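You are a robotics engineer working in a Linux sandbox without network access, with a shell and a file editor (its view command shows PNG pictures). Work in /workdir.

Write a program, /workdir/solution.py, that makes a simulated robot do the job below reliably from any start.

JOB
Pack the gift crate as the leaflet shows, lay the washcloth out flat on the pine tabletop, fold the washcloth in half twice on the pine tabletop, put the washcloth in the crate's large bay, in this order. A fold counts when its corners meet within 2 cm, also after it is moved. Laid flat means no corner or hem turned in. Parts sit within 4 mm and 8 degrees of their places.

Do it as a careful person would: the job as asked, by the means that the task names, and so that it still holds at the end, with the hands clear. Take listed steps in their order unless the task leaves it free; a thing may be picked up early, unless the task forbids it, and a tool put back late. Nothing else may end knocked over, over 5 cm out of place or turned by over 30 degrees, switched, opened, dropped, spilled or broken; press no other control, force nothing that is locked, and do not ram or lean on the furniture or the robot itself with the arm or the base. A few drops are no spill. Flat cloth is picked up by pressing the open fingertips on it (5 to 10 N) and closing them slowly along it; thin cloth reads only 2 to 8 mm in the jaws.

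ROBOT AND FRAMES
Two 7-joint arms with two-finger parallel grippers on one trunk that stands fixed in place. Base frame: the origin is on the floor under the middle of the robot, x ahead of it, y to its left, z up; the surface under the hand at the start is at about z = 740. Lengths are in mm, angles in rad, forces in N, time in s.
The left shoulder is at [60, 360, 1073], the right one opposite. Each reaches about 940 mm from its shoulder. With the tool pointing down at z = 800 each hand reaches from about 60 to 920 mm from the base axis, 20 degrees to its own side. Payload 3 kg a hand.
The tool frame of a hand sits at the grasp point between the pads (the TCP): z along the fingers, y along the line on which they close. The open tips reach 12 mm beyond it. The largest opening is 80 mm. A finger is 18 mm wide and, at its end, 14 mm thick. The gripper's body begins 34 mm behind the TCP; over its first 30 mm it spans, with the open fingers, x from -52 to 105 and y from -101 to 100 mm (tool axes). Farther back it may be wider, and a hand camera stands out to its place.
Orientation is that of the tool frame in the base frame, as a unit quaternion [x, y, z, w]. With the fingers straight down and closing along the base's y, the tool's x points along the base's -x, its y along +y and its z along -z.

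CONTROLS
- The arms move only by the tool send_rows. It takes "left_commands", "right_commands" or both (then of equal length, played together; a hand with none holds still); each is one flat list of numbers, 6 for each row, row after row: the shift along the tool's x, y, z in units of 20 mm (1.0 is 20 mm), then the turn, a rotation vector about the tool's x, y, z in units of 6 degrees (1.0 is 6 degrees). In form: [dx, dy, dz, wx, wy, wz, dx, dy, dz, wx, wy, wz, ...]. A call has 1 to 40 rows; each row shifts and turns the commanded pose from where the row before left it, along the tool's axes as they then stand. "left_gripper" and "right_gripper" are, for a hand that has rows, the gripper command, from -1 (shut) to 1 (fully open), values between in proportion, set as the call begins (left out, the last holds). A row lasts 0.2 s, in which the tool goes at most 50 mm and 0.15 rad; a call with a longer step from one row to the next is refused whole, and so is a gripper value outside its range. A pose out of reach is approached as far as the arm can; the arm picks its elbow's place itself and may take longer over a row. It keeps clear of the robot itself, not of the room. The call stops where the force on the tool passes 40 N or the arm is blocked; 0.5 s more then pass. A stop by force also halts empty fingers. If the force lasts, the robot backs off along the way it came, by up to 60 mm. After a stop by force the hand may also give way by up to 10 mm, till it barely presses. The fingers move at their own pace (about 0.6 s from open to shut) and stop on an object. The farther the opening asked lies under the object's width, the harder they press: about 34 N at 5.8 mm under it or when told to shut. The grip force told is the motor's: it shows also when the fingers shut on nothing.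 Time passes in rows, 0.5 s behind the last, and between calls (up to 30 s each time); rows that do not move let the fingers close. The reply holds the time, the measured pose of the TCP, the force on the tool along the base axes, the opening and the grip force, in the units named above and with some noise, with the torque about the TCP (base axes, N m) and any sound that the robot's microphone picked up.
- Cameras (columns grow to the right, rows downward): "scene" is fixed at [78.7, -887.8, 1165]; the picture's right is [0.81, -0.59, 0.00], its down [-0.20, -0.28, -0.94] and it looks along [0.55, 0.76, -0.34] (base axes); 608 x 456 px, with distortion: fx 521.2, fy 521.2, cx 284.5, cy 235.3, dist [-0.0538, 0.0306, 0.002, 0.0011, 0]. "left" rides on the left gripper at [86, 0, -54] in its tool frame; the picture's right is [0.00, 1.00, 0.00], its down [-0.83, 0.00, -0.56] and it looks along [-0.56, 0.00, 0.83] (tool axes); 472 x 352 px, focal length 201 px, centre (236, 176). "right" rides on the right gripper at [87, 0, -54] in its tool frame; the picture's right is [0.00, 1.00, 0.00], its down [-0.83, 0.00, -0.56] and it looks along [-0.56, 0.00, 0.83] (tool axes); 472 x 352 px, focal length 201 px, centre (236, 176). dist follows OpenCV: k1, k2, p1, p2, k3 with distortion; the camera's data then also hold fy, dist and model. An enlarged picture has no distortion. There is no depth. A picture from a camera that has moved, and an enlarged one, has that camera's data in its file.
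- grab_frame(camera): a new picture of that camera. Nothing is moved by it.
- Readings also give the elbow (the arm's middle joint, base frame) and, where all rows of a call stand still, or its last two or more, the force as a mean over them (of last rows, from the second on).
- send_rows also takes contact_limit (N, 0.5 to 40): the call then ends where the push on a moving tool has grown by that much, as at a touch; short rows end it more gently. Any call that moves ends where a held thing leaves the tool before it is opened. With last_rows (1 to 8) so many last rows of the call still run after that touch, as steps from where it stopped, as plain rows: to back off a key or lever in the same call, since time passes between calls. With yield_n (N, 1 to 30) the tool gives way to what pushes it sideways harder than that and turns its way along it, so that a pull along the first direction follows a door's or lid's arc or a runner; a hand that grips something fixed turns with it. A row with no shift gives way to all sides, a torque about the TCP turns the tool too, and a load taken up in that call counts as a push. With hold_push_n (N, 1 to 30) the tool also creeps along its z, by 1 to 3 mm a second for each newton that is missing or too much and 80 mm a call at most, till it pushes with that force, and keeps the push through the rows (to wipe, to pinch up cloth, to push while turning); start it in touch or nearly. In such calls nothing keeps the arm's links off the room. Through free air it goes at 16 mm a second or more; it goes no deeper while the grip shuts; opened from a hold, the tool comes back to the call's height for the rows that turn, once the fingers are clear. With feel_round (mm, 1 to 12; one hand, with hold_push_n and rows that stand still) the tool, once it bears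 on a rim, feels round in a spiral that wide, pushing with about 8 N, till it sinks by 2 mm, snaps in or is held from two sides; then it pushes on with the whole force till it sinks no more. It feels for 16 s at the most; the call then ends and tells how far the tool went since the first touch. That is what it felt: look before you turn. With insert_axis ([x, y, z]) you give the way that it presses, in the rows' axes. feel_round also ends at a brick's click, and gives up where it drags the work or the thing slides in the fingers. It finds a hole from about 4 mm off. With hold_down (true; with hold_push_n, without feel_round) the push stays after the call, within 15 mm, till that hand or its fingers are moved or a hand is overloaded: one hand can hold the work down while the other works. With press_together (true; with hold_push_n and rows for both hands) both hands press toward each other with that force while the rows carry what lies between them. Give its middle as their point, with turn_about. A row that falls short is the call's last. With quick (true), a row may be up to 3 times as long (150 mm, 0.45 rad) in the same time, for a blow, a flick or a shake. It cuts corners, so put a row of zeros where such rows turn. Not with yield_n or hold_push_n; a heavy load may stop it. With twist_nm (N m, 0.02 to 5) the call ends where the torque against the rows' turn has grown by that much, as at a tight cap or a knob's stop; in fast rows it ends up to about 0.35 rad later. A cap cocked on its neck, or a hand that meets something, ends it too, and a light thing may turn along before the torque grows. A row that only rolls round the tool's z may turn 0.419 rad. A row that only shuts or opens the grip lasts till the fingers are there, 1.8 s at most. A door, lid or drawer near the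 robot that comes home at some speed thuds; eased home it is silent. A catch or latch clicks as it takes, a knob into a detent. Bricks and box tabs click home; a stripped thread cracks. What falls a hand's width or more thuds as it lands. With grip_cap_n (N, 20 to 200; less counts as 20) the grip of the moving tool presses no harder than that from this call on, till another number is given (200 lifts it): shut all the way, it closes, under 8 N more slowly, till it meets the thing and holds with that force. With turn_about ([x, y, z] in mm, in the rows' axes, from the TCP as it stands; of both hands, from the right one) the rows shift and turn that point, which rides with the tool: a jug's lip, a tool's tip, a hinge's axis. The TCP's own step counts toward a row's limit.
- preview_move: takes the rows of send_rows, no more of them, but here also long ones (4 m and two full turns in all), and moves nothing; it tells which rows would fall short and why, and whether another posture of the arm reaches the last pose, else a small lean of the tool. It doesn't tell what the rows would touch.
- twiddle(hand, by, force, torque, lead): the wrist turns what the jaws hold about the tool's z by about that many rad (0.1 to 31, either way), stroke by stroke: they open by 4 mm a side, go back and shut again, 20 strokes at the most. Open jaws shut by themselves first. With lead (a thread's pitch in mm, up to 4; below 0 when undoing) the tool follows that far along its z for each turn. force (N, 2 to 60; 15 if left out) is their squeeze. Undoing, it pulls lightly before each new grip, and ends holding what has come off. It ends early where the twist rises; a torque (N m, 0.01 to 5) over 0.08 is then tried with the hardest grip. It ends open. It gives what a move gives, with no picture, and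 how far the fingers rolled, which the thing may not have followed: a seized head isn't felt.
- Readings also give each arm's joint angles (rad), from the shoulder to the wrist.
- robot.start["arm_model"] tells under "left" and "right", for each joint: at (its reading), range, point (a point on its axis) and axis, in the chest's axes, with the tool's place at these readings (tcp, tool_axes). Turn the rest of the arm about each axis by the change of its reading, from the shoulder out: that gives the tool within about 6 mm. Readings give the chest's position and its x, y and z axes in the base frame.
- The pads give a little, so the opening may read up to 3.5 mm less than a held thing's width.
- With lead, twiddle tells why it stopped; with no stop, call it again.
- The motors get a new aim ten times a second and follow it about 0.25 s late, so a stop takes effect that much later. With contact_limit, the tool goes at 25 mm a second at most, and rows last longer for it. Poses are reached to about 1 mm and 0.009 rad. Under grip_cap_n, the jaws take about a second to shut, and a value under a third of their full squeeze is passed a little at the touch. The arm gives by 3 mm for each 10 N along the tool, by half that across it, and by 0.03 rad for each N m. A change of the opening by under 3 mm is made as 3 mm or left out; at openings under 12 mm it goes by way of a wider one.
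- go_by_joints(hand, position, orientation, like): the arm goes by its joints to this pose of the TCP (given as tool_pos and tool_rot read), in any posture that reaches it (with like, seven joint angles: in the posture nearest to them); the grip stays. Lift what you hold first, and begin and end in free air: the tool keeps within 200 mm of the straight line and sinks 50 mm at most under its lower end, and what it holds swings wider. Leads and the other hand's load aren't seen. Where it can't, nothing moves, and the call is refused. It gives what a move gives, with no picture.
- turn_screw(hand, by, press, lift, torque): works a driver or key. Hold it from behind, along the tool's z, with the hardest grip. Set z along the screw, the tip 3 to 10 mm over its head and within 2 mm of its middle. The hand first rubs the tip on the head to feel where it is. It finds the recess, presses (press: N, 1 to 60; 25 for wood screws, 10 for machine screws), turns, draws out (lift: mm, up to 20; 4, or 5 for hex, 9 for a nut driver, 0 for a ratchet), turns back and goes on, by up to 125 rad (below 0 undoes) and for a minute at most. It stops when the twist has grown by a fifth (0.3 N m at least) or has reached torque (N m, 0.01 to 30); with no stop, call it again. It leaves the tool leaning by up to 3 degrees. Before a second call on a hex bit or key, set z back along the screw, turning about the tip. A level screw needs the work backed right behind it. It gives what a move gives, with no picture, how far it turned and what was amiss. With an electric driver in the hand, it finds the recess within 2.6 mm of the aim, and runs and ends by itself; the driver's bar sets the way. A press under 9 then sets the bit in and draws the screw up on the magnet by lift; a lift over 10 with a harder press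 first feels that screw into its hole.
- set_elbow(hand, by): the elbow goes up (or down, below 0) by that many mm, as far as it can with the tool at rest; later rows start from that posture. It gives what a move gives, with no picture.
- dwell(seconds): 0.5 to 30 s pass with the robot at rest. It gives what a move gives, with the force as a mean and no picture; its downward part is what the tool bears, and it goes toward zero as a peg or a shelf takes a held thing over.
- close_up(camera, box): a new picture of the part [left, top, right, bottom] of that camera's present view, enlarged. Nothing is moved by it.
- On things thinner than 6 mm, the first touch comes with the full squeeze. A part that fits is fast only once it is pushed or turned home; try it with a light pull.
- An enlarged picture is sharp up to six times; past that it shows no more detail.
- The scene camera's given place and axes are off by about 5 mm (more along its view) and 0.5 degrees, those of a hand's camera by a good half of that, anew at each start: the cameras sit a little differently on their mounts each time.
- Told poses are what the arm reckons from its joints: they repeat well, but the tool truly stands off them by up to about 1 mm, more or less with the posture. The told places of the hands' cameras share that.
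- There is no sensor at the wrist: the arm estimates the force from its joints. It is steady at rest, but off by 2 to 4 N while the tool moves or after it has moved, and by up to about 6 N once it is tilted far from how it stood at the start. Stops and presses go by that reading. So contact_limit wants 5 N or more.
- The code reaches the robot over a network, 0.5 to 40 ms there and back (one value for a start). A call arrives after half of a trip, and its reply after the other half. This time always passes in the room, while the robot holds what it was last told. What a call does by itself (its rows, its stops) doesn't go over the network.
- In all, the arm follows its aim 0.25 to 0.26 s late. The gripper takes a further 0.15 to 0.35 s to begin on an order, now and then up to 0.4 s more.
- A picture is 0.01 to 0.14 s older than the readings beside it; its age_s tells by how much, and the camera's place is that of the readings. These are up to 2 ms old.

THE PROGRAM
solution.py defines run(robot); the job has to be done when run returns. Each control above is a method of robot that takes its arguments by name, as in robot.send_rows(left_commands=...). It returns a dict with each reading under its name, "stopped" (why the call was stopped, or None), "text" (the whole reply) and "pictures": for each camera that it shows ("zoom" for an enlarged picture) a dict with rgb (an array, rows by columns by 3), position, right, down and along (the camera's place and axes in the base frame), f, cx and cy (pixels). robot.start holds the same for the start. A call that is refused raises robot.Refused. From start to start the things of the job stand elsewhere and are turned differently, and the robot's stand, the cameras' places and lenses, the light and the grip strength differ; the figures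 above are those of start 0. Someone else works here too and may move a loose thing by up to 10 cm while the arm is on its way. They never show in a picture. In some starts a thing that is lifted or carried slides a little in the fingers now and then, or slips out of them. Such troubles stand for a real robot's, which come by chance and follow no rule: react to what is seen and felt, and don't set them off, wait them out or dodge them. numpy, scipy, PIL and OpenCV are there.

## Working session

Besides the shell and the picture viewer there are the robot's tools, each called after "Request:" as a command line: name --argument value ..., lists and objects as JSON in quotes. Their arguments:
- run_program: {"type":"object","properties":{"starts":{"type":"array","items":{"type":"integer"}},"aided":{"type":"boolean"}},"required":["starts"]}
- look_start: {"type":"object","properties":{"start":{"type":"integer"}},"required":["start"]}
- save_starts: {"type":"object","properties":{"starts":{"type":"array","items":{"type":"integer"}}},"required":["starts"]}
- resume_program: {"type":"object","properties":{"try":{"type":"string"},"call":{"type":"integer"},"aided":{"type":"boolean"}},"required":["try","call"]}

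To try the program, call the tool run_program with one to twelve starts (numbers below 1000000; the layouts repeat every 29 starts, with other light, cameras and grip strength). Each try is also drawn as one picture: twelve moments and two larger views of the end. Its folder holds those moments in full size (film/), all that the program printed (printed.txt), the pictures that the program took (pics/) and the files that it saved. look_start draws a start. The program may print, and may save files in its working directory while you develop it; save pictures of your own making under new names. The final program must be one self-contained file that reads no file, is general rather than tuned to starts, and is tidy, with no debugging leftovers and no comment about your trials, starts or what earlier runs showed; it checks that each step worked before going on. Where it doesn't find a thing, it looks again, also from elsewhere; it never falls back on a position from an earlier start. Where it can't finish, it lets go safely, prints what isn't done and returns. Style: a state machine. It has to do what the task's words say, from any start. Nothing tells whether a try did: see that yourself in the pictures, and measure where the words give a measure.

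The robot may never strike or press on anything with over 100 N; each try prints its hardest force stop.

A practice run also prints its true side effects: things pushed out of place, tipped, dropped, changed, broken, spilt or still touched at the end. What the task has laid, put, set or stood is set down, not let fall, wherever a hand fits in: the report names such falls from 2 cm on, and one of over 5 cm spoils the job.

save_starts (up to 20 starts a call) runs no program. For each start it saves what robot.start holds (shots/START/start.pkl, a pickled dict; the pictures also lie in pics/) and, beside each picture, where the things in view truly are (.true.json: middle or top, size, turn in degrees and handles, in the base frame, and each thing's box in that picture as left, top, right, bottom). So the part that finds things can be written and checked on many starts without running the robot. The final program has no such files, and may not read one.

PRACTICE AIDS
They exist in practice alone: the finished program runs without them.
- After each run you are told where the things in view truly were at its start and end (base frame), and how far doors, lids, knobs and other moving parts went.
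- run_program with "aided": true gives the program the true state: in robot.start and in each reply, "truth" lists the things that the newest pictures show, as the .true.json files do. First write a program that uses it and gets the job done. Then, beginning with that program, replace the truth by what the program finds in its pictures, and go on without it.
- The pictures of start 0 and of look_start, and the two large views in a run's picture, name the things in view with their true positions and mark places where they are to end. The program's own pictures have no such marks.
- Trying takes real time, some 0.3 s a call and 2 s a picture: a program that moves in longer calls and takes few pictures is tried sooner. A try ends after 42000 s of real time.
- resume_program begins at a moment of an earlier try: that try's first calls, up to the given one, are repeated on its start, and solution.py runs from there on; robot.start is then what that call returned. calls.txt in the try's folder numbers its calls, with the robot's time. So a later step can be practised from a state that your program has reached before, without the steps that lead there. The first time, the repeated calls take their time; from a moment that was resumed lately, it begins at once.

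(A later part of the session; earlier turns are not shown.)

Request:
run_program --starts '[0,1,3,12,18,19,27,2,5,15,17,21]' --aided true

```text
start 0: the program ran to its end; ended at 93 s after 35 calls; force stops 0; side effects: face cloth is still touched; picture: runs/009_start0/film.png
truly, at the start (base frame, mm): crate divider middle [552.0, -238.0, 771.0], turned -4.0 degrees; bubble bath bottle middle [559.0, -401.0, 782.0], turned -49.0 degrees; lip balm middle [371.0, -346.0, 769.0], turned 141.0 degrees; guest soap middle [638.0, -341.0, 760.0], turned -145.0 degrees; gift ball middle [451.0, -398.0, 765.0], turned 143.0 degrees; gift ball middle [539.0, -325.0, 765.0], turned 0.0 degrees; gift ball middle [400.0, -239.0, 765.0], turned -77.0 degrees; washcloth middle [616.0, 261.0, 759.0], its own corners [[591.0, 371.0, 743.0], [555.0, 265.0, 743.0], [688.0, 100.0, 743.0], [717.0, 313.0, 744.0]], 35% lying open; pine tabletop top [648.0, -10.0, 740.0], turned -90.0 degrees; crate's large bay top [492.0, -75.0, 745.0], turned -90.0 degrees; pine gift crate middle [556.0, -75.0, 760.0], turned -90.0 degrees; divider rest middle [552.0, -238.0, 749.0], turned -94.0 degrees; leaflet middle [832.0, -200.0, 873.0], turned -90.0 degrees; light switch rocker middle [934.0, -380.0, 1193.0], turned to 7.0 degrees (shut -7.0, open 7.0)
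truly, at the end (base frame, mm): crate divider middle [552.0, -238.0, 771.0], turned -4.0 degrees; bubble bath bottle middle [559.0, -401.0, 782.0], turned -49.0 degrees; lip balm middle [371.0, -346.0, 769.0], turned 141.0 degrees; guest soap middle [638.0, -341.0, 760.0], turned -145.0 degrees; gift ball middle [451.0, -398.0, 765.0], turned 143.0 degrees; gift ball middle [539.0, -325.0, 765.0], turned 0.0 degrees; gift ball middle [400.0, -239.0, 765.0], turned -77.0 degrees; washcloth middle [439.0, 240.0, 749.0], its own corners [[579.0, 389.0, 743.0], [576.0, 95.0, 743.0], [322.0, 103.0, 789.0], [314.0, 363.0, 781.0]], 89% lying open; pine tabletop top [648.0, -10.0, 740.0], turned -90.0 degrees; crate's large bay top [492.0, -75.0, 745.0], turned -90.0 degrees; pine gift crate middle [556.0, -75.0, 760.0], turned -90.0 degrees; divider rest middle [552.0, -238.0, 749.0], turned -94.0 degrees
truly, parts that move: light switch rocker turns from -7 (shut) to 7 (open) degrees: 7 at the start, 7 to 7 on the way, 7 at the end
H 2.9 4.7
  #35 t92.8 L[7] [324.5,335.6,790.5] y-89.4 l[-0.2,-0.0] F[-0.7,0.0,-2.3] g4.7 R[7] [320.4,131.3,790.8] y90.6 l[-0.2,-0.1] F[0.2,0.4,0.1] g2.9  TXT left hand out of reach,approached as far as the arm can: row 6 (row 6: the arm would meet the robot's body; short by 4.0 mm and 0.0 rad)
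        cloth [[579,389,743],[576,95,743],[322,103,789],[314,363,781]] 0.89 798.0 
TROUBLE out of reach

start 1: the program ran to its end; ended at 55 s after 23 calls; force stops 0; side effects: none; picture: runs/009_start1/film.png
truly, at the start (base frame, mm): crate divider middle [414.0, -280.0, 771.0], turned -5.0 degrees; bubble bath bottle middle [516.0, -386.0, 782.0], turned 3.0 degrees; lip balm middle [576.0, -344.0, 769.0], turned 27.0 degrees; guest soap middle [610.0, -295.0, 760.0], turned -12.0 degrees; gift ball middle [362.0, -450.0, 765.0], turned -147.0 degrees; gift ball middle [578.0, -425.0, 765.0], turned -75.0 degrees; gift ball middle [360.0, -369.0, 765.0], turned -42.0 degrees; washcloth middle [561.0, 172.0, 758.0], its own corners [[558.0, 283.0, 743.0], [501.0, 186.0, 743.0], [591.0, 1.0, 743.0], [675.0, 207.0, 744.0]], 37% lying open; pine tabletop top [598.0, -60.0, 740.0], turned -90.0 degrees; crate's large bay top [442.0, -125.0, 745.0], turned -90.0 degrees; light switch rocker middle [884.0, -430.0, 1193.0], turned to 7.0 degrees (shut -7.0, open 7.0); leaflet middle [782.0, -250.0, 873.0], turned -90.0 degrees; divider rest middle [414.0, -280.0, 749.0], turned -95.0 degrees; pine gift crate middle [506.0, -125.0, 760.0], turned -90.0 degrees
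truly, at the end (base frame, mm): crate divider middle [414.0, -280.0, 771.0], turned -5.0 degrees; bubble bath bottle middle [516.0, -386.0, 782.0], turned 3.0 degrees; lip balm middle [576.0, -344.0, 769.0], turned 27.0 degrees; guest soap middle [610.0, -295.0, 760.0], turned -12.0 degrees; gift ball middle [362.0, -450.0, 765.0], turned -147.0 degrees; gift ball middle [578.0, -425.0, 765.0], turned -75.0 degrees; gift ball middle [360.0, -369.0, 765.0], turned -42.0 degrees; washcloth middle [434.0, 168.0, 746.0], its own corners [[575.0, 310.0, 743.0], [552.0, 15.0, 743.0], [320.0, 35.0, 762.0], [350.0, 308.0, 766.0]], 80% lying open; pine tabletop top [598.0, -60.0, 740.0], turned -90.0 degrees; crate's large bay top [442.0, -125.0, 745.0], turned -90.0 degrees; divider rest middle [414.0, -280.0, 749.0], turned -95.0 degrees; pine gift crate middle [506.0, -125.0, 760.0], turned -90.0 degrees
truly, parts that move: light switch rocker turns from -7 (shut) to 7 (open) degrees: 7 at the start, 7 to 7 on the way, 7 at the end
     cloth [[575,310,743],[552,15,743],[320,35,762],[350,308,766]] 0.8 771.0 
  #22 t53.6 R[6] [318.5,-179.6,939.7] y70.0 l[-0.1,0.1] F[0.3,1.1,1.9] g59.8 
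  #23 t54.9 L[11] [337.4,281.2,788.9] y-54.6 l[-0.1,0.1] F[-0.2,0.1,0.4] g80.0  TXT left hand out of reach,approached as far as the arm can: row 1 (row 1: the arm would meet the robot's body; short by 35.0 mm and 0.0 rad)
TROUBLE out of reach

start 3: the program ran to its end; ended at 79 s after 34 calls; force stops 0; side effects: face cloth is still touched; picture: runs/009_start3/film.png
truly, at the start (base frame, mm): crate divider middle [529.0, -230.0, 771.0], turned -7.0 degrees; bubble bath bottle middle [531.0, -342.0, 782.0], turned -22.0 degrees; lip balm middle [394.0, -315.0, 769.0], turned -159.0 degrees; guest soap middle [633.0, -303.0, 760.0], turned -127.0 degrees; gift ball middle [382.0, -388.0, 765.0], turned -42.0 degrees; gift ball middle [607.0, -390.0, 765.0], turned 98.0 degrees; gift ball middle [460.0, -297.0, 765.0], turned -177.0 degrees; washcloth middle [537.0, 279.0, 758.0], its own corners [[522.0, 375.0, 743.0], [474.0, 275.0, 743.0], [621.0, 121.0, 743.0], [629.0, 342.0, 744.0]], 37% lying open; pine tabletop top [648.0, -10.0, 740.0], turned -90.0 degrees; crate's large bay top [492.0, -75.0, 745.0], turned -90.0 degrees; pine gift crate middle [556.0, -75.0, 760.0], turned -90.0 degrees; divider rest middle [529.0, -230.0, 749.0], turned -97.0 degrees; leaflet middle [832.0, -200.0, 873.0], turned -90.0 degrees
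truly, at the end (base frame, mm): crate divider middle [529.0, -230.0, 771.0], turned -7.0 degrees; gift ball middle [460.0, -297.0, 765.0], turned -177.0 degrees; washcloth middle [531.0, 217.0, 743.0], its own corners [[667.0, 366.0, 744.0], [674.0, 70.0, 743.0], [385.0, 82.0, 743.0], [385.0, 331.0, 767.0]], 93% lying open; pine tabletop top [648.0, -10.0, 740.0], turned -90.0 degrees; crate's large bay top [492.0, -75.0, 745.0], turned -90.0 degrees; pine gift crate middle [556.0, -75.0, 760.0], turned -90.0 degrees
90.1 l[7.9,-0.1] F[-0.3,-2.2,2.7] g43.5 hold_push_n=5
        cloth [[685,354,744],[673,64,743],[383,80,743],[408,336,770]] 0.94 770.0 
  #34 t79.5 L[1] [408.6,308.7,758.4] y-89.8 l[8.0,-0.1] F[0.3,0.7,4.1] g0.0 R[1] [388.0,109.9,756.2] y90.2 l[7.9,0.1] F[0.0,-0.1,3.8] g0.0 hold_push_n=5
        cloth [[667,366,744],[674,70,743],[385,82,743],[385,331,767]] 0.93 768.0 
PINCH 0.0 0.0
TROUBLE empty

start 12: the program ran to its end; ended at 66 s after 29 calls; force stops 0; side effects: none; picture: runs/009_start12/film.png
truly, at the start (base frame, mm): crate divider middle [568.0, -225.0, 771.0], turned -1.0 degrees; bubble bath bottle middle [624.0, -306.0, 782.0], turned 64.0 degrees; lip balm middle [700.0, -259.0, 769.0], turned 155.0 degrees; guest soap middle [643.0, -392.0, 760.0], turned -131.0 degrees; gift ball middle [394.0, -367.0, 765.0], turned -89.0 degrees; gift ball middle [505.0, -313.0, 765.0], turned -57.0 degrees; gift ball middle [410.0, -291.0, 765.0], turned -54.0 degrees; washcloth middle [515.0, 276.0, 759.0], its own corners [[533.0, 366.0, 743.0], [453.0, 290.0, 743.0], [540.0, 103.0, 743.0], [623.0, 309.0, 745.0]], 36% lying open; pine tabletop top [648.0, -10.0, 740.0], turned -90.0 degrees; crate's large bay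 top [492.0, -75.0, 745.0], turned -90.0 degrees; pine gift crate middle [556.0, -75.0, 760.0], turned -90.0 degrees; divider rest middle [568.0, -225.0, 749.0], turned -91.0 degrees; leaflet middle [832.0, -200.0, 873.0], turned -90.0 degrees
truly, at the end (base frame, mm): crate divider middle [568.0, -225.0, 771.0], turned -1.0 degrees; bubble bath bottle middle [624.0, -306.0, 782.0], turned 64.0 degrees; lip balm middle [700.0, -259.0, 769.0], turned 155.0 degrees; guest soap middle [643.0, -392.0, 760.0], turned -131.0 degrees; gift ball middle [394.0, -367.0, 765.0], turned -89.0 degrees; gift ball middle [505.0, -313.0, 765.0], turned -57.0 degrees; gift ball middle [410.0, -291.0, 765.0], turned -54.0 degrees; washcloth middle [558.0, 220.0, 745.0], its own corners [[700.0, 366.0, 743.0], [664.0, 83.0, 743.0], [457.0, 72.0, 766.0], [479.0, 362.0, 756.0]], 84% lying open; pine tabletop top [648.0, -10.0, 740.0], turned -90.0 degrees; crate's large bay top [492.0, -75.0, 745.0], turned -90.0 degrees; divider rest middle [568.0, -225.0, 749.0], turned -91.0 degrees; pine gift crate middle [556.0, -75.0, 760.0], turned -90.0 degrees
ush_n=4
        cloth [[700,366,743],[664,84,743],[471,72,769],[479,362,756]] 0.84 769.0 
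  #28 t65.7 L[8] [547.2,222.8,1058.0] y0.2 l[-13.8,-0.0] F[-1.3,-0.9,0.5] g79.9 
        cloth [[700,366,743],[664,83,743],[457,72,766],[479,362,756]] 0.84 766.0 
  #29 close_up {'camera': 'left', 'box': [101, 0, 371, 250]}
SURVEY [[52,376,3],[16,93,3],[-191,82,26],[-169,372,16]] 0.84 766.0
TROUBLE not flat

start 18: the program ran to its end; ended at 71 s after 31 calls; force stops 0; side effects: none; picture: runs/009_start18/film.png
truly, at the start (base frame, mm): crate divider middle [550.0, -233.0, 771.0], turned 3.0 degrees; bubble bath bottle middle [541.0, -388.0, 782.0], turned -124.0 degrees; lip balm middle [548.0, -289.0, 769.0], turned 47.0 degrees; guest soap middle [626.0, -349.0, 760.0], turned -175.0 degrees; gift ball middle [404.0, -381.0, 765.0], turned 165.0 degrees; gift ball middle [648.0, -421.0, 765.0], turned 108.0 degrees; gift ball middle [402.0, -274.0, 765.0], turned -47.0 degrees; washcloth middle [590.0, 250.0, 759.0], its own corners [[563.0, 345.0, 743.0], [525.0, 239.0, 743.0], [696.0, 108.0, 743.0], [680.0, 326.0, 744.0]], 39% lying open; pine tabletop top [648.0, -10.0, 740.0], turned -90.0 degrees; crate's large bay top [492.0, -75.0, 745.0], turned -90.0 degrees; divider rest middle [550.0, -233.0, 749.0], turned -87.0 degrees; pine gift crate middle [556.0, -75.0, 760.0], turned -90.0 degrees
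truly, at the end (base frame, mm): crate divider middle [550.0, -233.0, 771.0], turned 3.0 degrees; bubble bath bottle middle [541.0, -388.0, 782.0], turned -124.0 degrees; lip balm middle [548.0, -289.0, 769.0], turned 47.0 degrees; guest soap middle [626.0, -349.0, 760.0], turned -175.0 degrees; gift ball middle [404.0, -381.0, 765.0], turned 165.0 degrees; gift ball middle [648.0, -421.0, 765.0], turned 108.0 degrees; gift ball middle [402.0, -274.0, 765.0], turned -47.0 degrees; washcloth middle [543.0, 213.0, 748.0], its own corners [[654.0, 359.0, 743.0], [675.0, 73.0, 743.0], [457.0, 75.0, 772.0], [413.0, 346.0, 763.0]], 74% lying open; pine tabletop top [648.0, -10.0, 740.0], turned -90.0 degrees; crate's large bay top [492.0, -75.0, 745.0], turned -90.0 degrees; divider rest middle [550.0, -233.0, 749.0], turned -87.0 degrees; pine gift crate middle [556.0, -75.0, 760.0], turned -90.0 degrees
] g59.9 
        cloth [[654,359,743],[675,73,743],[458,75,773],[413,346,763]] 0.74 778.0 
  #30 t71.0 L[16] [548.7,222.3,1060.7] y0.5 l[-14.0,-0.4] F[1.7,0.7,-1.1] g79.9 
        cloth [[654,359,743],[675,73,743],[457,75,772],[413,346,763]] 0.74 778.0 
  #31 close_up {'camera': 'left', 'box': [105, 0, 373, 250]}
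SURVEY [[6,369,3],[27,83,3],[-191,85,32],[-235,356,23]] 0.74 778.0
TROUBLE not flat

start 19: the program ran to its end; ended at 109 s after 56 calls; force stops 0; side effects: none; picture: runs/009_start19/film.png
truly, at the start (base frame, mm): crate divider middle [555.0, -279.0, 771.0], turned 2.0 degrees; bubble bath bottle middle [670.0, -378.0, 782.0], turned -34.0 degrees; lip balm middle [590.0, -462.0, 769.0], turned -118.0 degrees; guest soap middle [591.0, -394.0, 760.0], turned -118.0 degrees; gift ball middle [406.0, -326.0, 765.0], turned -111.0 degrees; gift ball middle [513.0, -360.0, 765.0], turned -90.0 degrees; gift ball middle [427.0, -423.0, 765.0], turned 38.0 degrees; washcloth middle [569.0, 198.0, 759.0], its own corners [[593.0, 291.0, 743.0], [508.0, 222.0, 743.0], [576.0, 22.0, 743.0], [677.0, 213.0, 743.0]], 37% lying open; pine tabletop top [648.0, -60.0, 740.0], turned -90.0 degrees; crate's large bay top [492.0, -125.0, 745.0], turned -90.0 degrees; divider rest middle [555.0, -279.0, 749.0], turned -88.0 degrees; pine gift crate middle [556.0, -125.0, 760.0], turned -90.0 degrees; leaflet middle [832.0, -250.0, 873.0], turned -90.0 degrees; light switch rocker middle [934.0, -430.0, 1193.0], turned to 7.0 degrees (shut -7.0, open 7.0)
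truly, at the end (base frame, mm): crate divider middle [555.0, -279.0, 771.0], turned 2.0 degrees; bubble bath bottle middle [670.0, -378.0, 782.0], turned -34.0 degrees; lip balm middle [590.0, -462.0, 769.0], turned -118.0 degrees; guest soap middle [591.0, -394.0, 760.0], turned -118.0 degrees; gift ball middle [406.0, -326.0, 765.0], turned -111.0 degrees; gift ball middle [513.0, -360.0, 765.0], turned -90.0 degrees; gift ball middle [427.0, -423.0, 765.0], turned 38.0 degrees; washcloth middle [503.0, 224.0, 752.0], its own corners [[555.0, 307.0, 743.0], [595.0, 161.0, 743.0], [549.0, 340.0, 743.0], [569.0, 302.0, 750.0]], 35% lying open; pine tabletop top [648.0, -60.0, 740.0], turned -90.0 degrees; divider rest middle [555.0, -279.0, 749.0], turned -88.0 degrees; pine gift crate middle [556.0, -125.0, 760.0], turned -90.0 degrees
truly, parts that move: light switch rocker turns from -7 (shut) to 7 (open) degrees: 7 at the start, 7 to 7 on the way, 7 at the end
-0.4,-0.3,-0.5] g56.2 
        cloth [[555,307,743],[595,161,743],[549,340,743],[569,302,750]] 0.35 780.0 
  #54 t108.6 L[7] [547.6,172.7,1060.6] y0.1 l[-13.9,0.1] F[-1.7,-1.0,-0.2] g80.0 
  #55 close_up {'camera': 'left', 'box': [103, 2, 371, 250]}
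SURVEY [[-93,367,3],[-53,221,3],[-99,400,3],[-79,362,10]] 0.35 780.0
  #56 close_up {'camera': 'scene', 'box': [73, 220, 361, 436]}
TROUBLE bad fold

start 27: the program ran to its end; ended at 114 s after 58 calls; force stops 0; side effects: none; picture: runs/009_start27/film.png
truly, at the start (base frame, mm): crate divider middle [502.0, -273.0, 771.0], turned 4.0 degrees; bubble bath bottle middle [611.0, -360.0, 782.0], turned 179.0 degrees; lip balm middle [704.0, -447.0, 769.0], turned -43.0 degrees; guest soap middle [661.0, -307.0, 760.0], turned 17.0 degrees; gift ball middle [462.0, -361.0, 765.0], turned -88.0 degrees; gift ball middle [394.0, -448.0, 765.0], turned -77.0 degrees; gift ball middle [496.0, -441.0, 765.0], turned -67.0 degrees; washcloth middle [566.0, 202.0, 758.0], its own corners [[545.0, 289.0, 743.0], [504.0, 195.0, 743.0], [666.0, 57.0, 743.0], [658.0, 274.0, 744.0]], 36% lying open; pine tabletop top [648.0, -60.0, 740.0], turned -90.0 degrees; crate's large bay top [492.0, -125.0, 745.0], turned -90.0 degrees; divider rest middle [502.0, -273.0, 749.0], turned -86.0 degrees; pine gift crate middle [556.0, -125.0, 760.0], turned -90.0 degrees; leaflet middle [832.0, -250.0, 873.0], turned -90.0 degrees; light switch rocker middle [934.0, -430.0, 1193.0], turned to 7.0 degrees (shut -7.0, open 7.0)
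truly, at the end (base frame, mm): crate divider middle [502.0, -273.0, 771.0], turned 4.0 degrees; bubble bath bottle middle [611.0, -360.0, 782.0], turned 179.0 degrees; lip balm middle [704.0, -447.0, 769.0], turned -43.0 degrees; guest soap middle [661.0, -307.0, 760.0], turned 17.0 degrees; gift ball middle [462.0, -361.0, 765.0], turned -88.0 degrees; gift ball middle [394.0, -448.0, 765.0], turned -77.0 degrees; gift ball middle [496.0, -441.0, 765.0], turned -67.0 degrees; washcloth middle [500.0, 221.0, 752.0], its own corners [[557.0, 302.0, 743.0], [606.0, 152.0, 743.0], [544.0, 338.0, 748.0], [563.0, 301.0, 750.0]], 35% lying open; crate's large bay top [492.0, -125.0, 745.0], turned -90.0 degrees; divider rest middle [502.0, -273.0, 749.0], turned -86.0 degrees; pine gift crate middle [556.0, -125.0, 760.0], turned -90.0 degrees
truly, parts that move: light switch rocker turns from -7 (shut) to 7 (open) degrees: 7 at the start, 7 to 7 on the way, 7 at the end
] F[0.3,0.2,0.9] g55.9 
        cloth [[557,302,743],[606,152,743],[544,338,748],[563,301,750]] 0.35 778.0 
  #56 t113.8 L[7] [547.5,171.7,1059.8] y0.1 l[-13.9,0.3] F[0.1,0.3,-0.2] g79.9 
  #57 close_up {'camera': 'left', 'box': [100, 0, 370, 250]}
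SURVEY [[-91,362,3],[-42,212,3],[-104,398,8],[-85,361,10]] 0.35 778.0
  #58 close_up {'camera': 'scene', 'box': [62, 158, 210, 270]}
TROUBLE bad fold

start 2: the program ran to its end; ended at 62 s after 29 calls; force stops 0; side effects: none; picture: runs/009_start2/film.png
truly, at the start (base frame, mm): crate divider middle [647.0, -170.0, 771.0], turned 1.0 degrees; bubble bath bottle middle [792.0, -260.0, 782.0], turned 146.0 degrees; lip balm middle [718.0, -333.0, 769.0], turned 89.0 degrees; guest soap middle [709.0, -268.0, 760.0], turned 25.0 degrees; gift ball middle [494.0, -235.0, 765.0], turned -117.0 degrees; gift ball middle [583.0, -364.0, 765.0], turned -78.0 degrees; gift ball middle [509.0, -315.0, 765.0], turned 4.0 degrees; washcloth middle [645.0, 304.0, 759.0], its own corners [[634.0, 399.0, 743.0], [580.0, 305.0, 743.0], [721.0, 145.0, 743.0], [745.0, 359.0, 746.0]], 37% lying open; pine tabletop top [748.0, 40.0, 740.0], turned -90.0 degrees; crate's large bay top [592.0, -25.0, 745.0], turned -90.0 degrees; divider rest middle [647.0, -170.0, 749.0], turned -89.0 degrees; pine gift crate middle [656.0, -25.0, 760.0], turned -90.0 degrees; leaflet middle [932.0, -150.0, 873.0], turned -90.0 degrees
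truly, at the end (base frame, mm): crate divider middle [647.0, -170.0, 771.0], turned 1.0 degrees; bubble bath bottle middle [792.0, -260.0, 782.0], turned 146.0 degrees; lip balm middle [718.0, -333.0, 769.0], turned 89.0 degrees; guest soap middle [709.0, -268.0, 760.0], turned 25.0 degrees; gift ball middle [494.0, -235.0, 765.0], turned -117.0 degrees; gift ball middle [583.0, -364.0, 765.0], turned -78.0 degrees; gift ball middle [509.0, -315.0, 765.0], turned 4.0 degrees; washcloth middle [658.0, 256.0, 745.0], its own corners [[809.0, 391.0, 744.0], [773.0, 97.0, 743.0], [573.0, 117.0, 750.0], [581.0, 407.0, 760.0]], 84% lying open; pine tabletop top [748.0, 40.0, 740.0], turned -90.0 degrees; crate's large bay top [592.0, -25.0, 745.0], turned -90.0 degrees; divider rest middle [647.0, -170.0, 749.0], turned -89.0 degrees; pine gift crate middle [656.0, -25.0, 760.0], turned -90.0 degrees
#27 t59.5 L[9] [761.5,241.7,757.4] y-0.2 l[0.1,-0.2] F[-1.8,1.5,2.2] g80.1 hold_push_n=4
        cloth [[809,391,744],[773,97,743],[573,117,750],[581,407,760]] 0.84 761.0 
  #28 t61.9 L[9] [647.9,273.4,1058.9] y-0.2 l[-13.8,0.0] F[-1.8,-0.4,1.0] g80.1 
  #29 close_up {'camera': 'left', 'box': [100, 1, 371, 250]}
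SURVEY [[61,351,4],[25,57,3],[-175,77,10],[-167,367,20]] 0.84 761.0
TROUBLE not flat

start 5: the program ran to its end; ended at 74 s after 31 calls; force stops 0; side effects: none; picture: runs/009_start5/film.png
truly, at the start (base frame, mm): crate divider middle [604.0, -137.0, 771.0], turned -4.0 degrees; bubble bath bottle middle [545.0, -300.0, 782.0], turned 22.0 degrees; lip balm middle [567.0, -235.0, 769.0], turned -47.0 degrees; guest soap middle [626.0, -233.0, 760.0], turned -128.0 degrees; gift ball middle [450.0, -268.0, 765.0], turned 36.0 degrees; gift ball middle [732.0, -239.0, 765.0], turned 100.0 degrees; gift ball middle [444.0, -142.0, 765.0], turned 90.0 degrees; washcloth middle [586.0, 372.0, 759.0], its own corners [[573.0, 469.0, 744.0], [524.0, 377.0, 743.0], [639.0, 209.0, 743.0], [686.0, 432.0, 747.0]], 36% lying open; pine tabletop top [698.0, 90.0, 740.0], turned -90.0 degrees; crate's large bay top [541.0, 25.0, 745.0], turned -90.0 degrees; divider rest middle [604.0, -137.0, 749.0], turned -94.0 degrees; leaflet middle [882.0, -100.0, 873.0], turned -90.0 degrees; pine gift crate middle [606.0, 25.0, 760.0], turned -90.0 degrees; light switch rocker middle [984.0, -280.0, 1193.0], turned to 7.0 degrees (shut -7.0, open 7.0)
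truly, at the end (base frame, mm): crate divider middle [604.0, -137.0, 771.0], turned -4.0 degrees; bubble bath bottle middle [545.0, -300.0, 782.0], turned 22.0 degrees; lip balm middle [567.0, -235.0, 769.0], turned -47.0 degrees; guest soap middle [626.0, -233.0, 760.0], turned -128.0 degrees; gift ball middle [450.0, -268.0, 765.0], turned 36.0 degrees; gift ball middle [732.0, -239.0, 765.0], turned 100.0 degrees; gift ball middle [444.0, -142.0, 765.0], turned 90.0 degrees; washcloth middle [590.0, 341.0, 748.0], its own corners [[736.0, 465.0, 743.0], [707.0, 306.0, 778.0], [472.0, 194.0, 759.0], [548.0, 475.0, 753.0]], 63% lying open; pine tabletop top [698.0, 90.0, 740.0], turned -90.0 degrees; crate's large bay top [541.0, 25.0, 745.0], turned -90.0 degrees; divider rest middle [604.0, -137.0, 749.0], turned -94.0 degrees; pine gift crate middle [606.0, 25.0, 760.0], turned -90.0 degrees
truly, parts that move: light switch rocker turns from -7 (shut) to 7 (open) degrees: 7 at the start, 7 to 7 on the way, 7 at the end
785.0 
  #29 t70.5 L[1] [703.8,386.7,762.2] y-90.2 l[0.2,0.1] F[0.5,-0.2,-0.0] g59.5 
        cloth [[736,465,743],[707,306,778],[472,194,759],[548,475,753]] 0.63 778.0 
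  #30 t74.2 L[16] [597.9,322.6,1059.8] y0.2 l[-14.0,0.1] F[0.4,-2.0,-1.6] g79.4 
  #31 close_up {'camera': 'left', 'box': [102, 1, 371, 250]}
SURVEY [[38,375,3],[9,216,38],[-226,104,19],[-150,385,13]] 0.63 778.0
TROUBLE not flat

start 15: the program ran to its end; ended at 66 s after 29 calls; force stops 1, the hardest at 40 N; side effects: face cloth on the floor; picture: runs/009_start15/film.png
truly, at the start (base frame, mm): crate divider middle [701.0, -72.0, 771.0], turned -6.0 degrees; bubble bath bottle middle [739.0, -204.0, 782.0], turned 50.0 degrees; lip balm middle [652.0, -136.0, 769.0], turned -178.0 degrees; guest soap middle [831.0, -220.0, 760.0], turned 45.0 degrees; gift ball middle [540.0, -236.0, 765.0], turned -83.0 degrees; gift ball middle [660.0, -220.0, 765.0], turned -6.0 degrees; gift ball middle [823.0, -139.0, 765.0], turned -85.0 degrees; washcloth middle [686.0, 403.0, 759.0], its own corners [[700.0, 491.0, 743.0], [626.0, 417.0, 743.0], [715.0, 228.0, 743.0], [791.0, 433.0, 744.0]], 37% lying open; pine tabletop top [798.0, 140.0, 740.0], turned -90.0 degrees; crate's large bay top [641.0, 75.0, 745.0], turned -90.0 degrees; divider rest middle [701.0, -72.0, 749.0], turned -96.0 degrees; pine gift crate middle [706.0, 75.0, 760.0], turned -90.0 degrees; leaflet middle [982.0, -50.0, 873.0], turned -90.0 degrees
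truly, at the end (base frame, mm): crate divider middle [701.0, -72.0, 771.0], turned -6.0 degrees; bubble bath bottle middle [739.0, -204.0, 782.0], turned 50.0 degrees; lip balm middle [652.0, -136.0, 769.0], turned -178.0 degrees; guest soap middle [831.0, -220.0, 760.0], turned 45.0 degrees; gift ball middle [540.0, -236.0, 765.0], turned -83.0 degrees; gift ball middle [660.0, -220.0, 765.0], turned -6.0 degrees; gift ball middle [823.0, -139.0, 765.0], turned -85.0 degrees; washcloth middle [573.0, 340.0, 11.0], its own corners [[454.0, 281.0, 3.0], [635.0, 185.0, 3.0], [467.0, 346.0, 14.0], [545.0, 458.0, 3.0]], 46% lying open; pine tabletop top [798.0, 140.0, 740.0], turned -90.0 degrees; crate's large bay top [675.0, 74.0, 745.0], turned -93.0 degrees; divider rest middle [701.0, -72.0, 749.0], turned -96.0 degrees; pine gift crate middle [739.0, 72.0, 760.0], turned -93.0 degrees
on the tool passed its limit at 40 N (the readings are from after the stop); the commanded pose is now the measured one
  #28 t65.5 L[9] [697.2,371.6,1060.4] y0.5 l[-14.2,-0.1] F[1.6,1.0,0.0] g79.9  TXT stops so far: 1,the hardest at 40 N
  #29 close_up {'camera': 'left', 'box': [105, 2, 372, 252]}
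SURVEY [[-344,141,-737],[-163,45,-737],[-331,206,-726],[-253,318,-737]] 0.46 31.0
TROUBLE not flat

start 17: the program ran to its end; ended at 100 s after 46 calls; force stops 0; side effects: none; picture: runs/009_start17/film.png
truly, at the start (base frame, mm): crate divider middle [648.0, -135.0, 771.0], turned 0.0 degrees; bubble bath bottle middle [492.0, -121.0, 782.0], turned 166.0 degrees; lip balm middle [469.0, -241.0, 769.0], turned -8.0 degrees; guest soap middle [775.0, -225.0, 760.0], turned -158.0 degrees; gift ball middle [534.0, -292.0, 765.0], turned -165.0 degrees; gift ball middle [688.0, -262.0, 765.0], turned 90.0 degrees; gift ball middle [579.0, -207.0, 765.0], turned -136.0 degrees; washcloth middle [667.0, 382.0, 758.0], its own corners [[655.0, 479.0, 743.0], [603.0, 388.0, 743.0], [716.0, 218.0, 743.0], [766.0, 442.0, 745.0]], 37% lying open; pine tabletop top [748.0, 90.0, 740.0], turned -90.0 degrees; crate's large bay top [592.0, 25.0, 745.0], turned -90.0 degrees; divider rest middle [648.0, -135.0, 749.0], turned -90.0 degrees; pine gift crate middle [656.0, 25.0, 760.0], turned -90.0 degrees
truly, at the end (base frame, mm): crate divider middle [648.0, -135.0, 771.0], turned 0.0 degrees; bubble bath bottle middle [492.0, -121.0, 782.0], turned 166.0 degrees; lip balm middle [469.0, -241.0, 769.0], turned -8.0 degrees; guest soap middle [775.0, -225.0, 760.0], turned -158.0 degrees; gift ball middle [534.0, -292.0, 765.0], turned -165.0 degrees; gift ball middle [688.0, -262.0, 765.0], turned 90.0 degrees; gift ball middle [579.0, -207.0, 765.0], turned -136.0 degrees; washcloth middle [598.0, 309.0, 750.0], its own corners [[646.0, 440.0, 743.0], [615.0, 147.0, 743.0], [638.0, 289.0, 761.0], [606.0, 462.0, 754.0]], 39% lying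 open; pine tabletop top [748.0, 90.0, 740.0], turned -90.0 degrees; crate's large bay top [592.0, 25.0, 745.0], turned -90.0 degrees; divider rest middle [648.0, -135.0, 749.0], turned -90.0 degrees; pine gift crate middle [656.0, 25.0, 760.0], turned -90.0 degrees
.2 
        cloth [[646,440,743],[615,147,743],[638,289,761],[606,462,754]] 0.39 783.0 
  #44 t96.1 R[13] [499.0,-330.8,989.9] y45.0 l[0.4,0.0] F[0.2,0.2,-1.7] g50.2 
  #45 t99.9 L[14] [648.4,322.5,1059.9] y0.2 l[-14.1,0.1] F[-0.9,1.8,-0.6] g80.0 
  #46 close_up {'camera': 'left', 'box': [102, 1, 370, 251]}
SURVEY [[-102,350,3],[-133,57,3],[-110,199,21],[-142,372,14]] 0.39 783.0
TROUBLE bad fold

start 21: the program ran to its end; ended at 71 s after 32 calls; force stops 0; side effects: face cloth is still touched; picture: runs/009_start21/film.png
truly, at the start (base frame, mm): crate divider middle [698.0, -174.0, 771.0], turned 3.0 degrees; bubble bath bottle middle [743.0, -251.0, 782.0], turned 89.0 degrees; lip balm middle [683.0, -351.0, 769.0], turned 87.0 degrees; guest soap middle [749.0, -327.0, 760.0], turned -20.0 degrees; gift ball middle [586.0, -357.0, 765.0], turned 97.0 degrees; gift ball middle [542.0, -185.0, 765.0], turned -24.0 degrees; gift ball middle [642.0, -277.0, 765.0], turned 36.0 degrees; washcloth middle [645.0, 293.0, 761.0], its own corners [[677.0, 383.0, 743.0], [592.0, 316.0, 743.0], [641.0, 119.0, 747.0], [761.0, 308.0, 744.0]], 33% lying open; pine tabletop top [798.0, 40.0, 740.0], turned -90.0 degrees; crate's large bay top [642.0, -25.0, 745.0], turned -90.0 degrees; pine gift crate middle [706.0, -25.0, 760.0], turned -90.0 degrees
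truly, at the end (base frame, mm): crate divider middle [698.0, -174.0, 771.0], turned 3.0 degrees; bubble bath bottle middle [743.0, -251.0, 782.0], turned 89.0 degrees; lip balm middle [683.0, -351.0, 769.0], turned 87.0 degrees; guest soap middle [749.0, -327.0, 760.0], turned -20.0 degrees; gift ball middle [586.0, -357.0, 765.0], turned 97.0 degrees; gift ball middle [542.0, -185.0, 765.0], turned -24.0 degrees; gift ball middle [642.0, -277.0, 765.0], turned 36.0 degrees; washcloth middle [688.0, 275.0, 745.0], its own corners [[822.0, 429.0, 743.0], [777.0, 225.0, 743.0], [564.0, 113.0, 744.0], [533.0, 393.0, 744.0]], 87% lying open; pine tabletop top [798.0, 40.0, 740.0], turned -90.0 degrees; crate's large bay top [642.0, -25.0, 745.0], turned -90.0 degrees; pine gift crate middle [706.0, -25.0, 760.0], turned -90.0 degrees; divider rest middle [698.0, -174.0, 749.0], turned -87.0 degrees
588.1,147.0,759.4] y106.6 l[0.4,0.4] F[1.5,-1.1,2.1] g4.2 hold_push_n=5 STOP stopped in row 1 (left hand): the held thing left the tool; the commanded pose is now the measured one TXT stopped in row 1 (left hand): the held thing left the tool; the commanded pose is now the measured one
        cloth [[822,429,743],[777,225,743],[564,113,744],[533,393,744]] 0.87 767.0 
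PINCH 4.2 0.0
TROUBLE empty
```

```bash
cd /workdir; for s in 0 1 3 12 18 19 27 2 5 15 17 21; do d=runs/009_start$s; echo $d $(grep -e VAR -e PINCH -e '^W' $d/printed.txt | cut -c1-40 | sed 's/PINCH/|/'); grep -e SURVEY -e TROUBLE $d/printed.txt | tail -n +3| cut -c7-200; done
```

```text
runs/009_start0 VAR (50, 10, 0, 0, 'open') | 7.3 | 7.0 | 4.4 W 209 | 4.7 | 2.9 4.7
 [[-15,401,3],[-2,104,3],[-286,120,15],[-301,338,4]] 0.85 779.0
 [[21,387,3],[15,105,3],[-271,112,16],[-270,375,3]] 0.89 765.0
E out of reach
runs/009_start1 VAR (50, 10, 0, 25, 'closed') | 4.8 | 4.8 | 4.4 W 219
E out of reach
runs/009_start3 VAR (44, 2, 8, 0, 'corner') | 4.8 | 4.8 | 4.4 W 211 | 4.6 | 0.0 0.0
 [[-8,366,4],[-39,71,3],[-324,106,3],[-271,356,23]] 0.91 767.0
 [[37,364,4],[25,74,3],[-265,90,3],[-239,348,25]] 0.93 766.0
E empty
runs/009_start12 VAR (44, 2, 8, 25, 'open') | 5.9 | 4.8 | 3.7 W 232
 [[-35,376,3],[-66,101,3],[-255,86,16],[-246,372,17]] 0.79 775.0
 [[52,376,3],[16,93,3],[-191,82,26],[-169,372,16]] 0.84 766.0
E not flat
runs/009_start18 VAR (36, 4, 12, 0, 'closed') | 5.1 | 4.6 | 3.8 W 224 | 4.3
 [[-56,374,3],[-52,78,3],[-268,93,31],[-293,367,28]] 0.73 784.0
 [[6,369,3],[27,83,3],[-191,85,32],[-235,356,23]] 0.74 778.0
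E not flat
runs/009_start19 VAR (60, 10, 0, 0, 'corner') | 4.6 | 4.6 | 4.4 W 213 | 2.8 4.4 | [ -1. -23. -1.] | [ -8. 24. -14.] | 5.0
 [[-9,374,3],[-35,78,3],[-322,116,2],[-298,345,13]] 0.89 784.0
 [[44,373,3],[23,77,3],[-266,95,3],[-249,383,3]] 0.98 750.0
 [[-95,392,3],[-89,95,3],[-89,102,12],[-82,388,13]] 0.51 760.0
 [[-93,367,3],[-53,221,3],[-99,400,3],[-79,362,10]] 0.35 780.0
E bad fold
runs/009_start27 VAR (50, 5, 0, 0, 'far') | 8.1 | 4.6 | 4.3 W 225 | 4.6 | 3.0 3.2 | [ -1. -29. -13.] | [-12. 19. -18.] | 4.3
 [[-4,372,3],[-10,74,3],[-295,93,3],[-295,359,3]] 0.95 766.0
 [[24,367,3],[20,80,3],[-271,90,3],[-269,371,3]] 0.97 754.0
 [[-93,383,3],[-88,93,3],[-88,95,20],[-89,380,19]] 0.52 760.0
 [[-91,362,3],[-42,212,3],[-104,398,8],[-85,361,10]] 0.35 778.0
E bad fold
runs/009_start2 VAR (50, 10, 8, 0, 'open') | 4.5 | 4.5 | 4.5 W 212
 [[-34,351,4],[-76,57,3],[-281,84,6],[-265,365,19]] 0.81 772.0
 [[61,351,4],[25,57,3],[-175,77,10],[-167,367,20]] 0.84 761.0
E not flat
runs/009_start5 VAR (50, 5, 8, 0, 'far') | 4.8 | 4.5 | 4.5 W 221 | 5.1
 [[-65,381,3],[-46,212,36],[-270,82,16],[-261,360,14]] 0.61 776.0
 [[38,375,3],[9,216,38],[-226,104,19],[-150,385,13]] 0.63 778.0
E not flat
runs/009_start15 VAR (50, 10, 0, 0, 'closed') | 6.2 | 4.8 | 4.3 W 216
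 [[-344,141,-737],[-163,45,-737],[-331,206,-726],[-253,318,-737]] 0.46 31.0
 [[-344,141,-737],[-163,45,-737],[-331,206,-726],[-253,318,-737]] 0.46 31.0
E not flat
runs/009_start17 VAR (50, 10, 0, 0, 'corner') | 4.7 | 4.7 | 5.3 W 223 | 4.3 | 5.0 4.3 | [ 11. -15. 24.] | [ 1. 22. 3.]
 [[-67,366,3],[-89,69,3],[-303,98,32],[-326,364,-50]] 0.82 775.0
 [[30,359,3],[19,70,3],[-195,84,34],[-266,356,5]] 0.88 777.0
 [[-102,350,3],[-133,57,3],[-110,199,21],[-142,372,14]] 0.39 783.0
E bad fold
runs/009_start21 VAR (50, 5, 0, 0, 'open') | 5.6 | 5.3 | 3.4 W 222 | 4.2 0.0
 [[-102,397,3],[-114,192,3],[-322,74,-2],[-316,347,-85]] 0.72 775.0
 [[36,395,3],[-4,191,3],[-211,76,7],[-255,361,3]] 0.88 770.0
E empty
```

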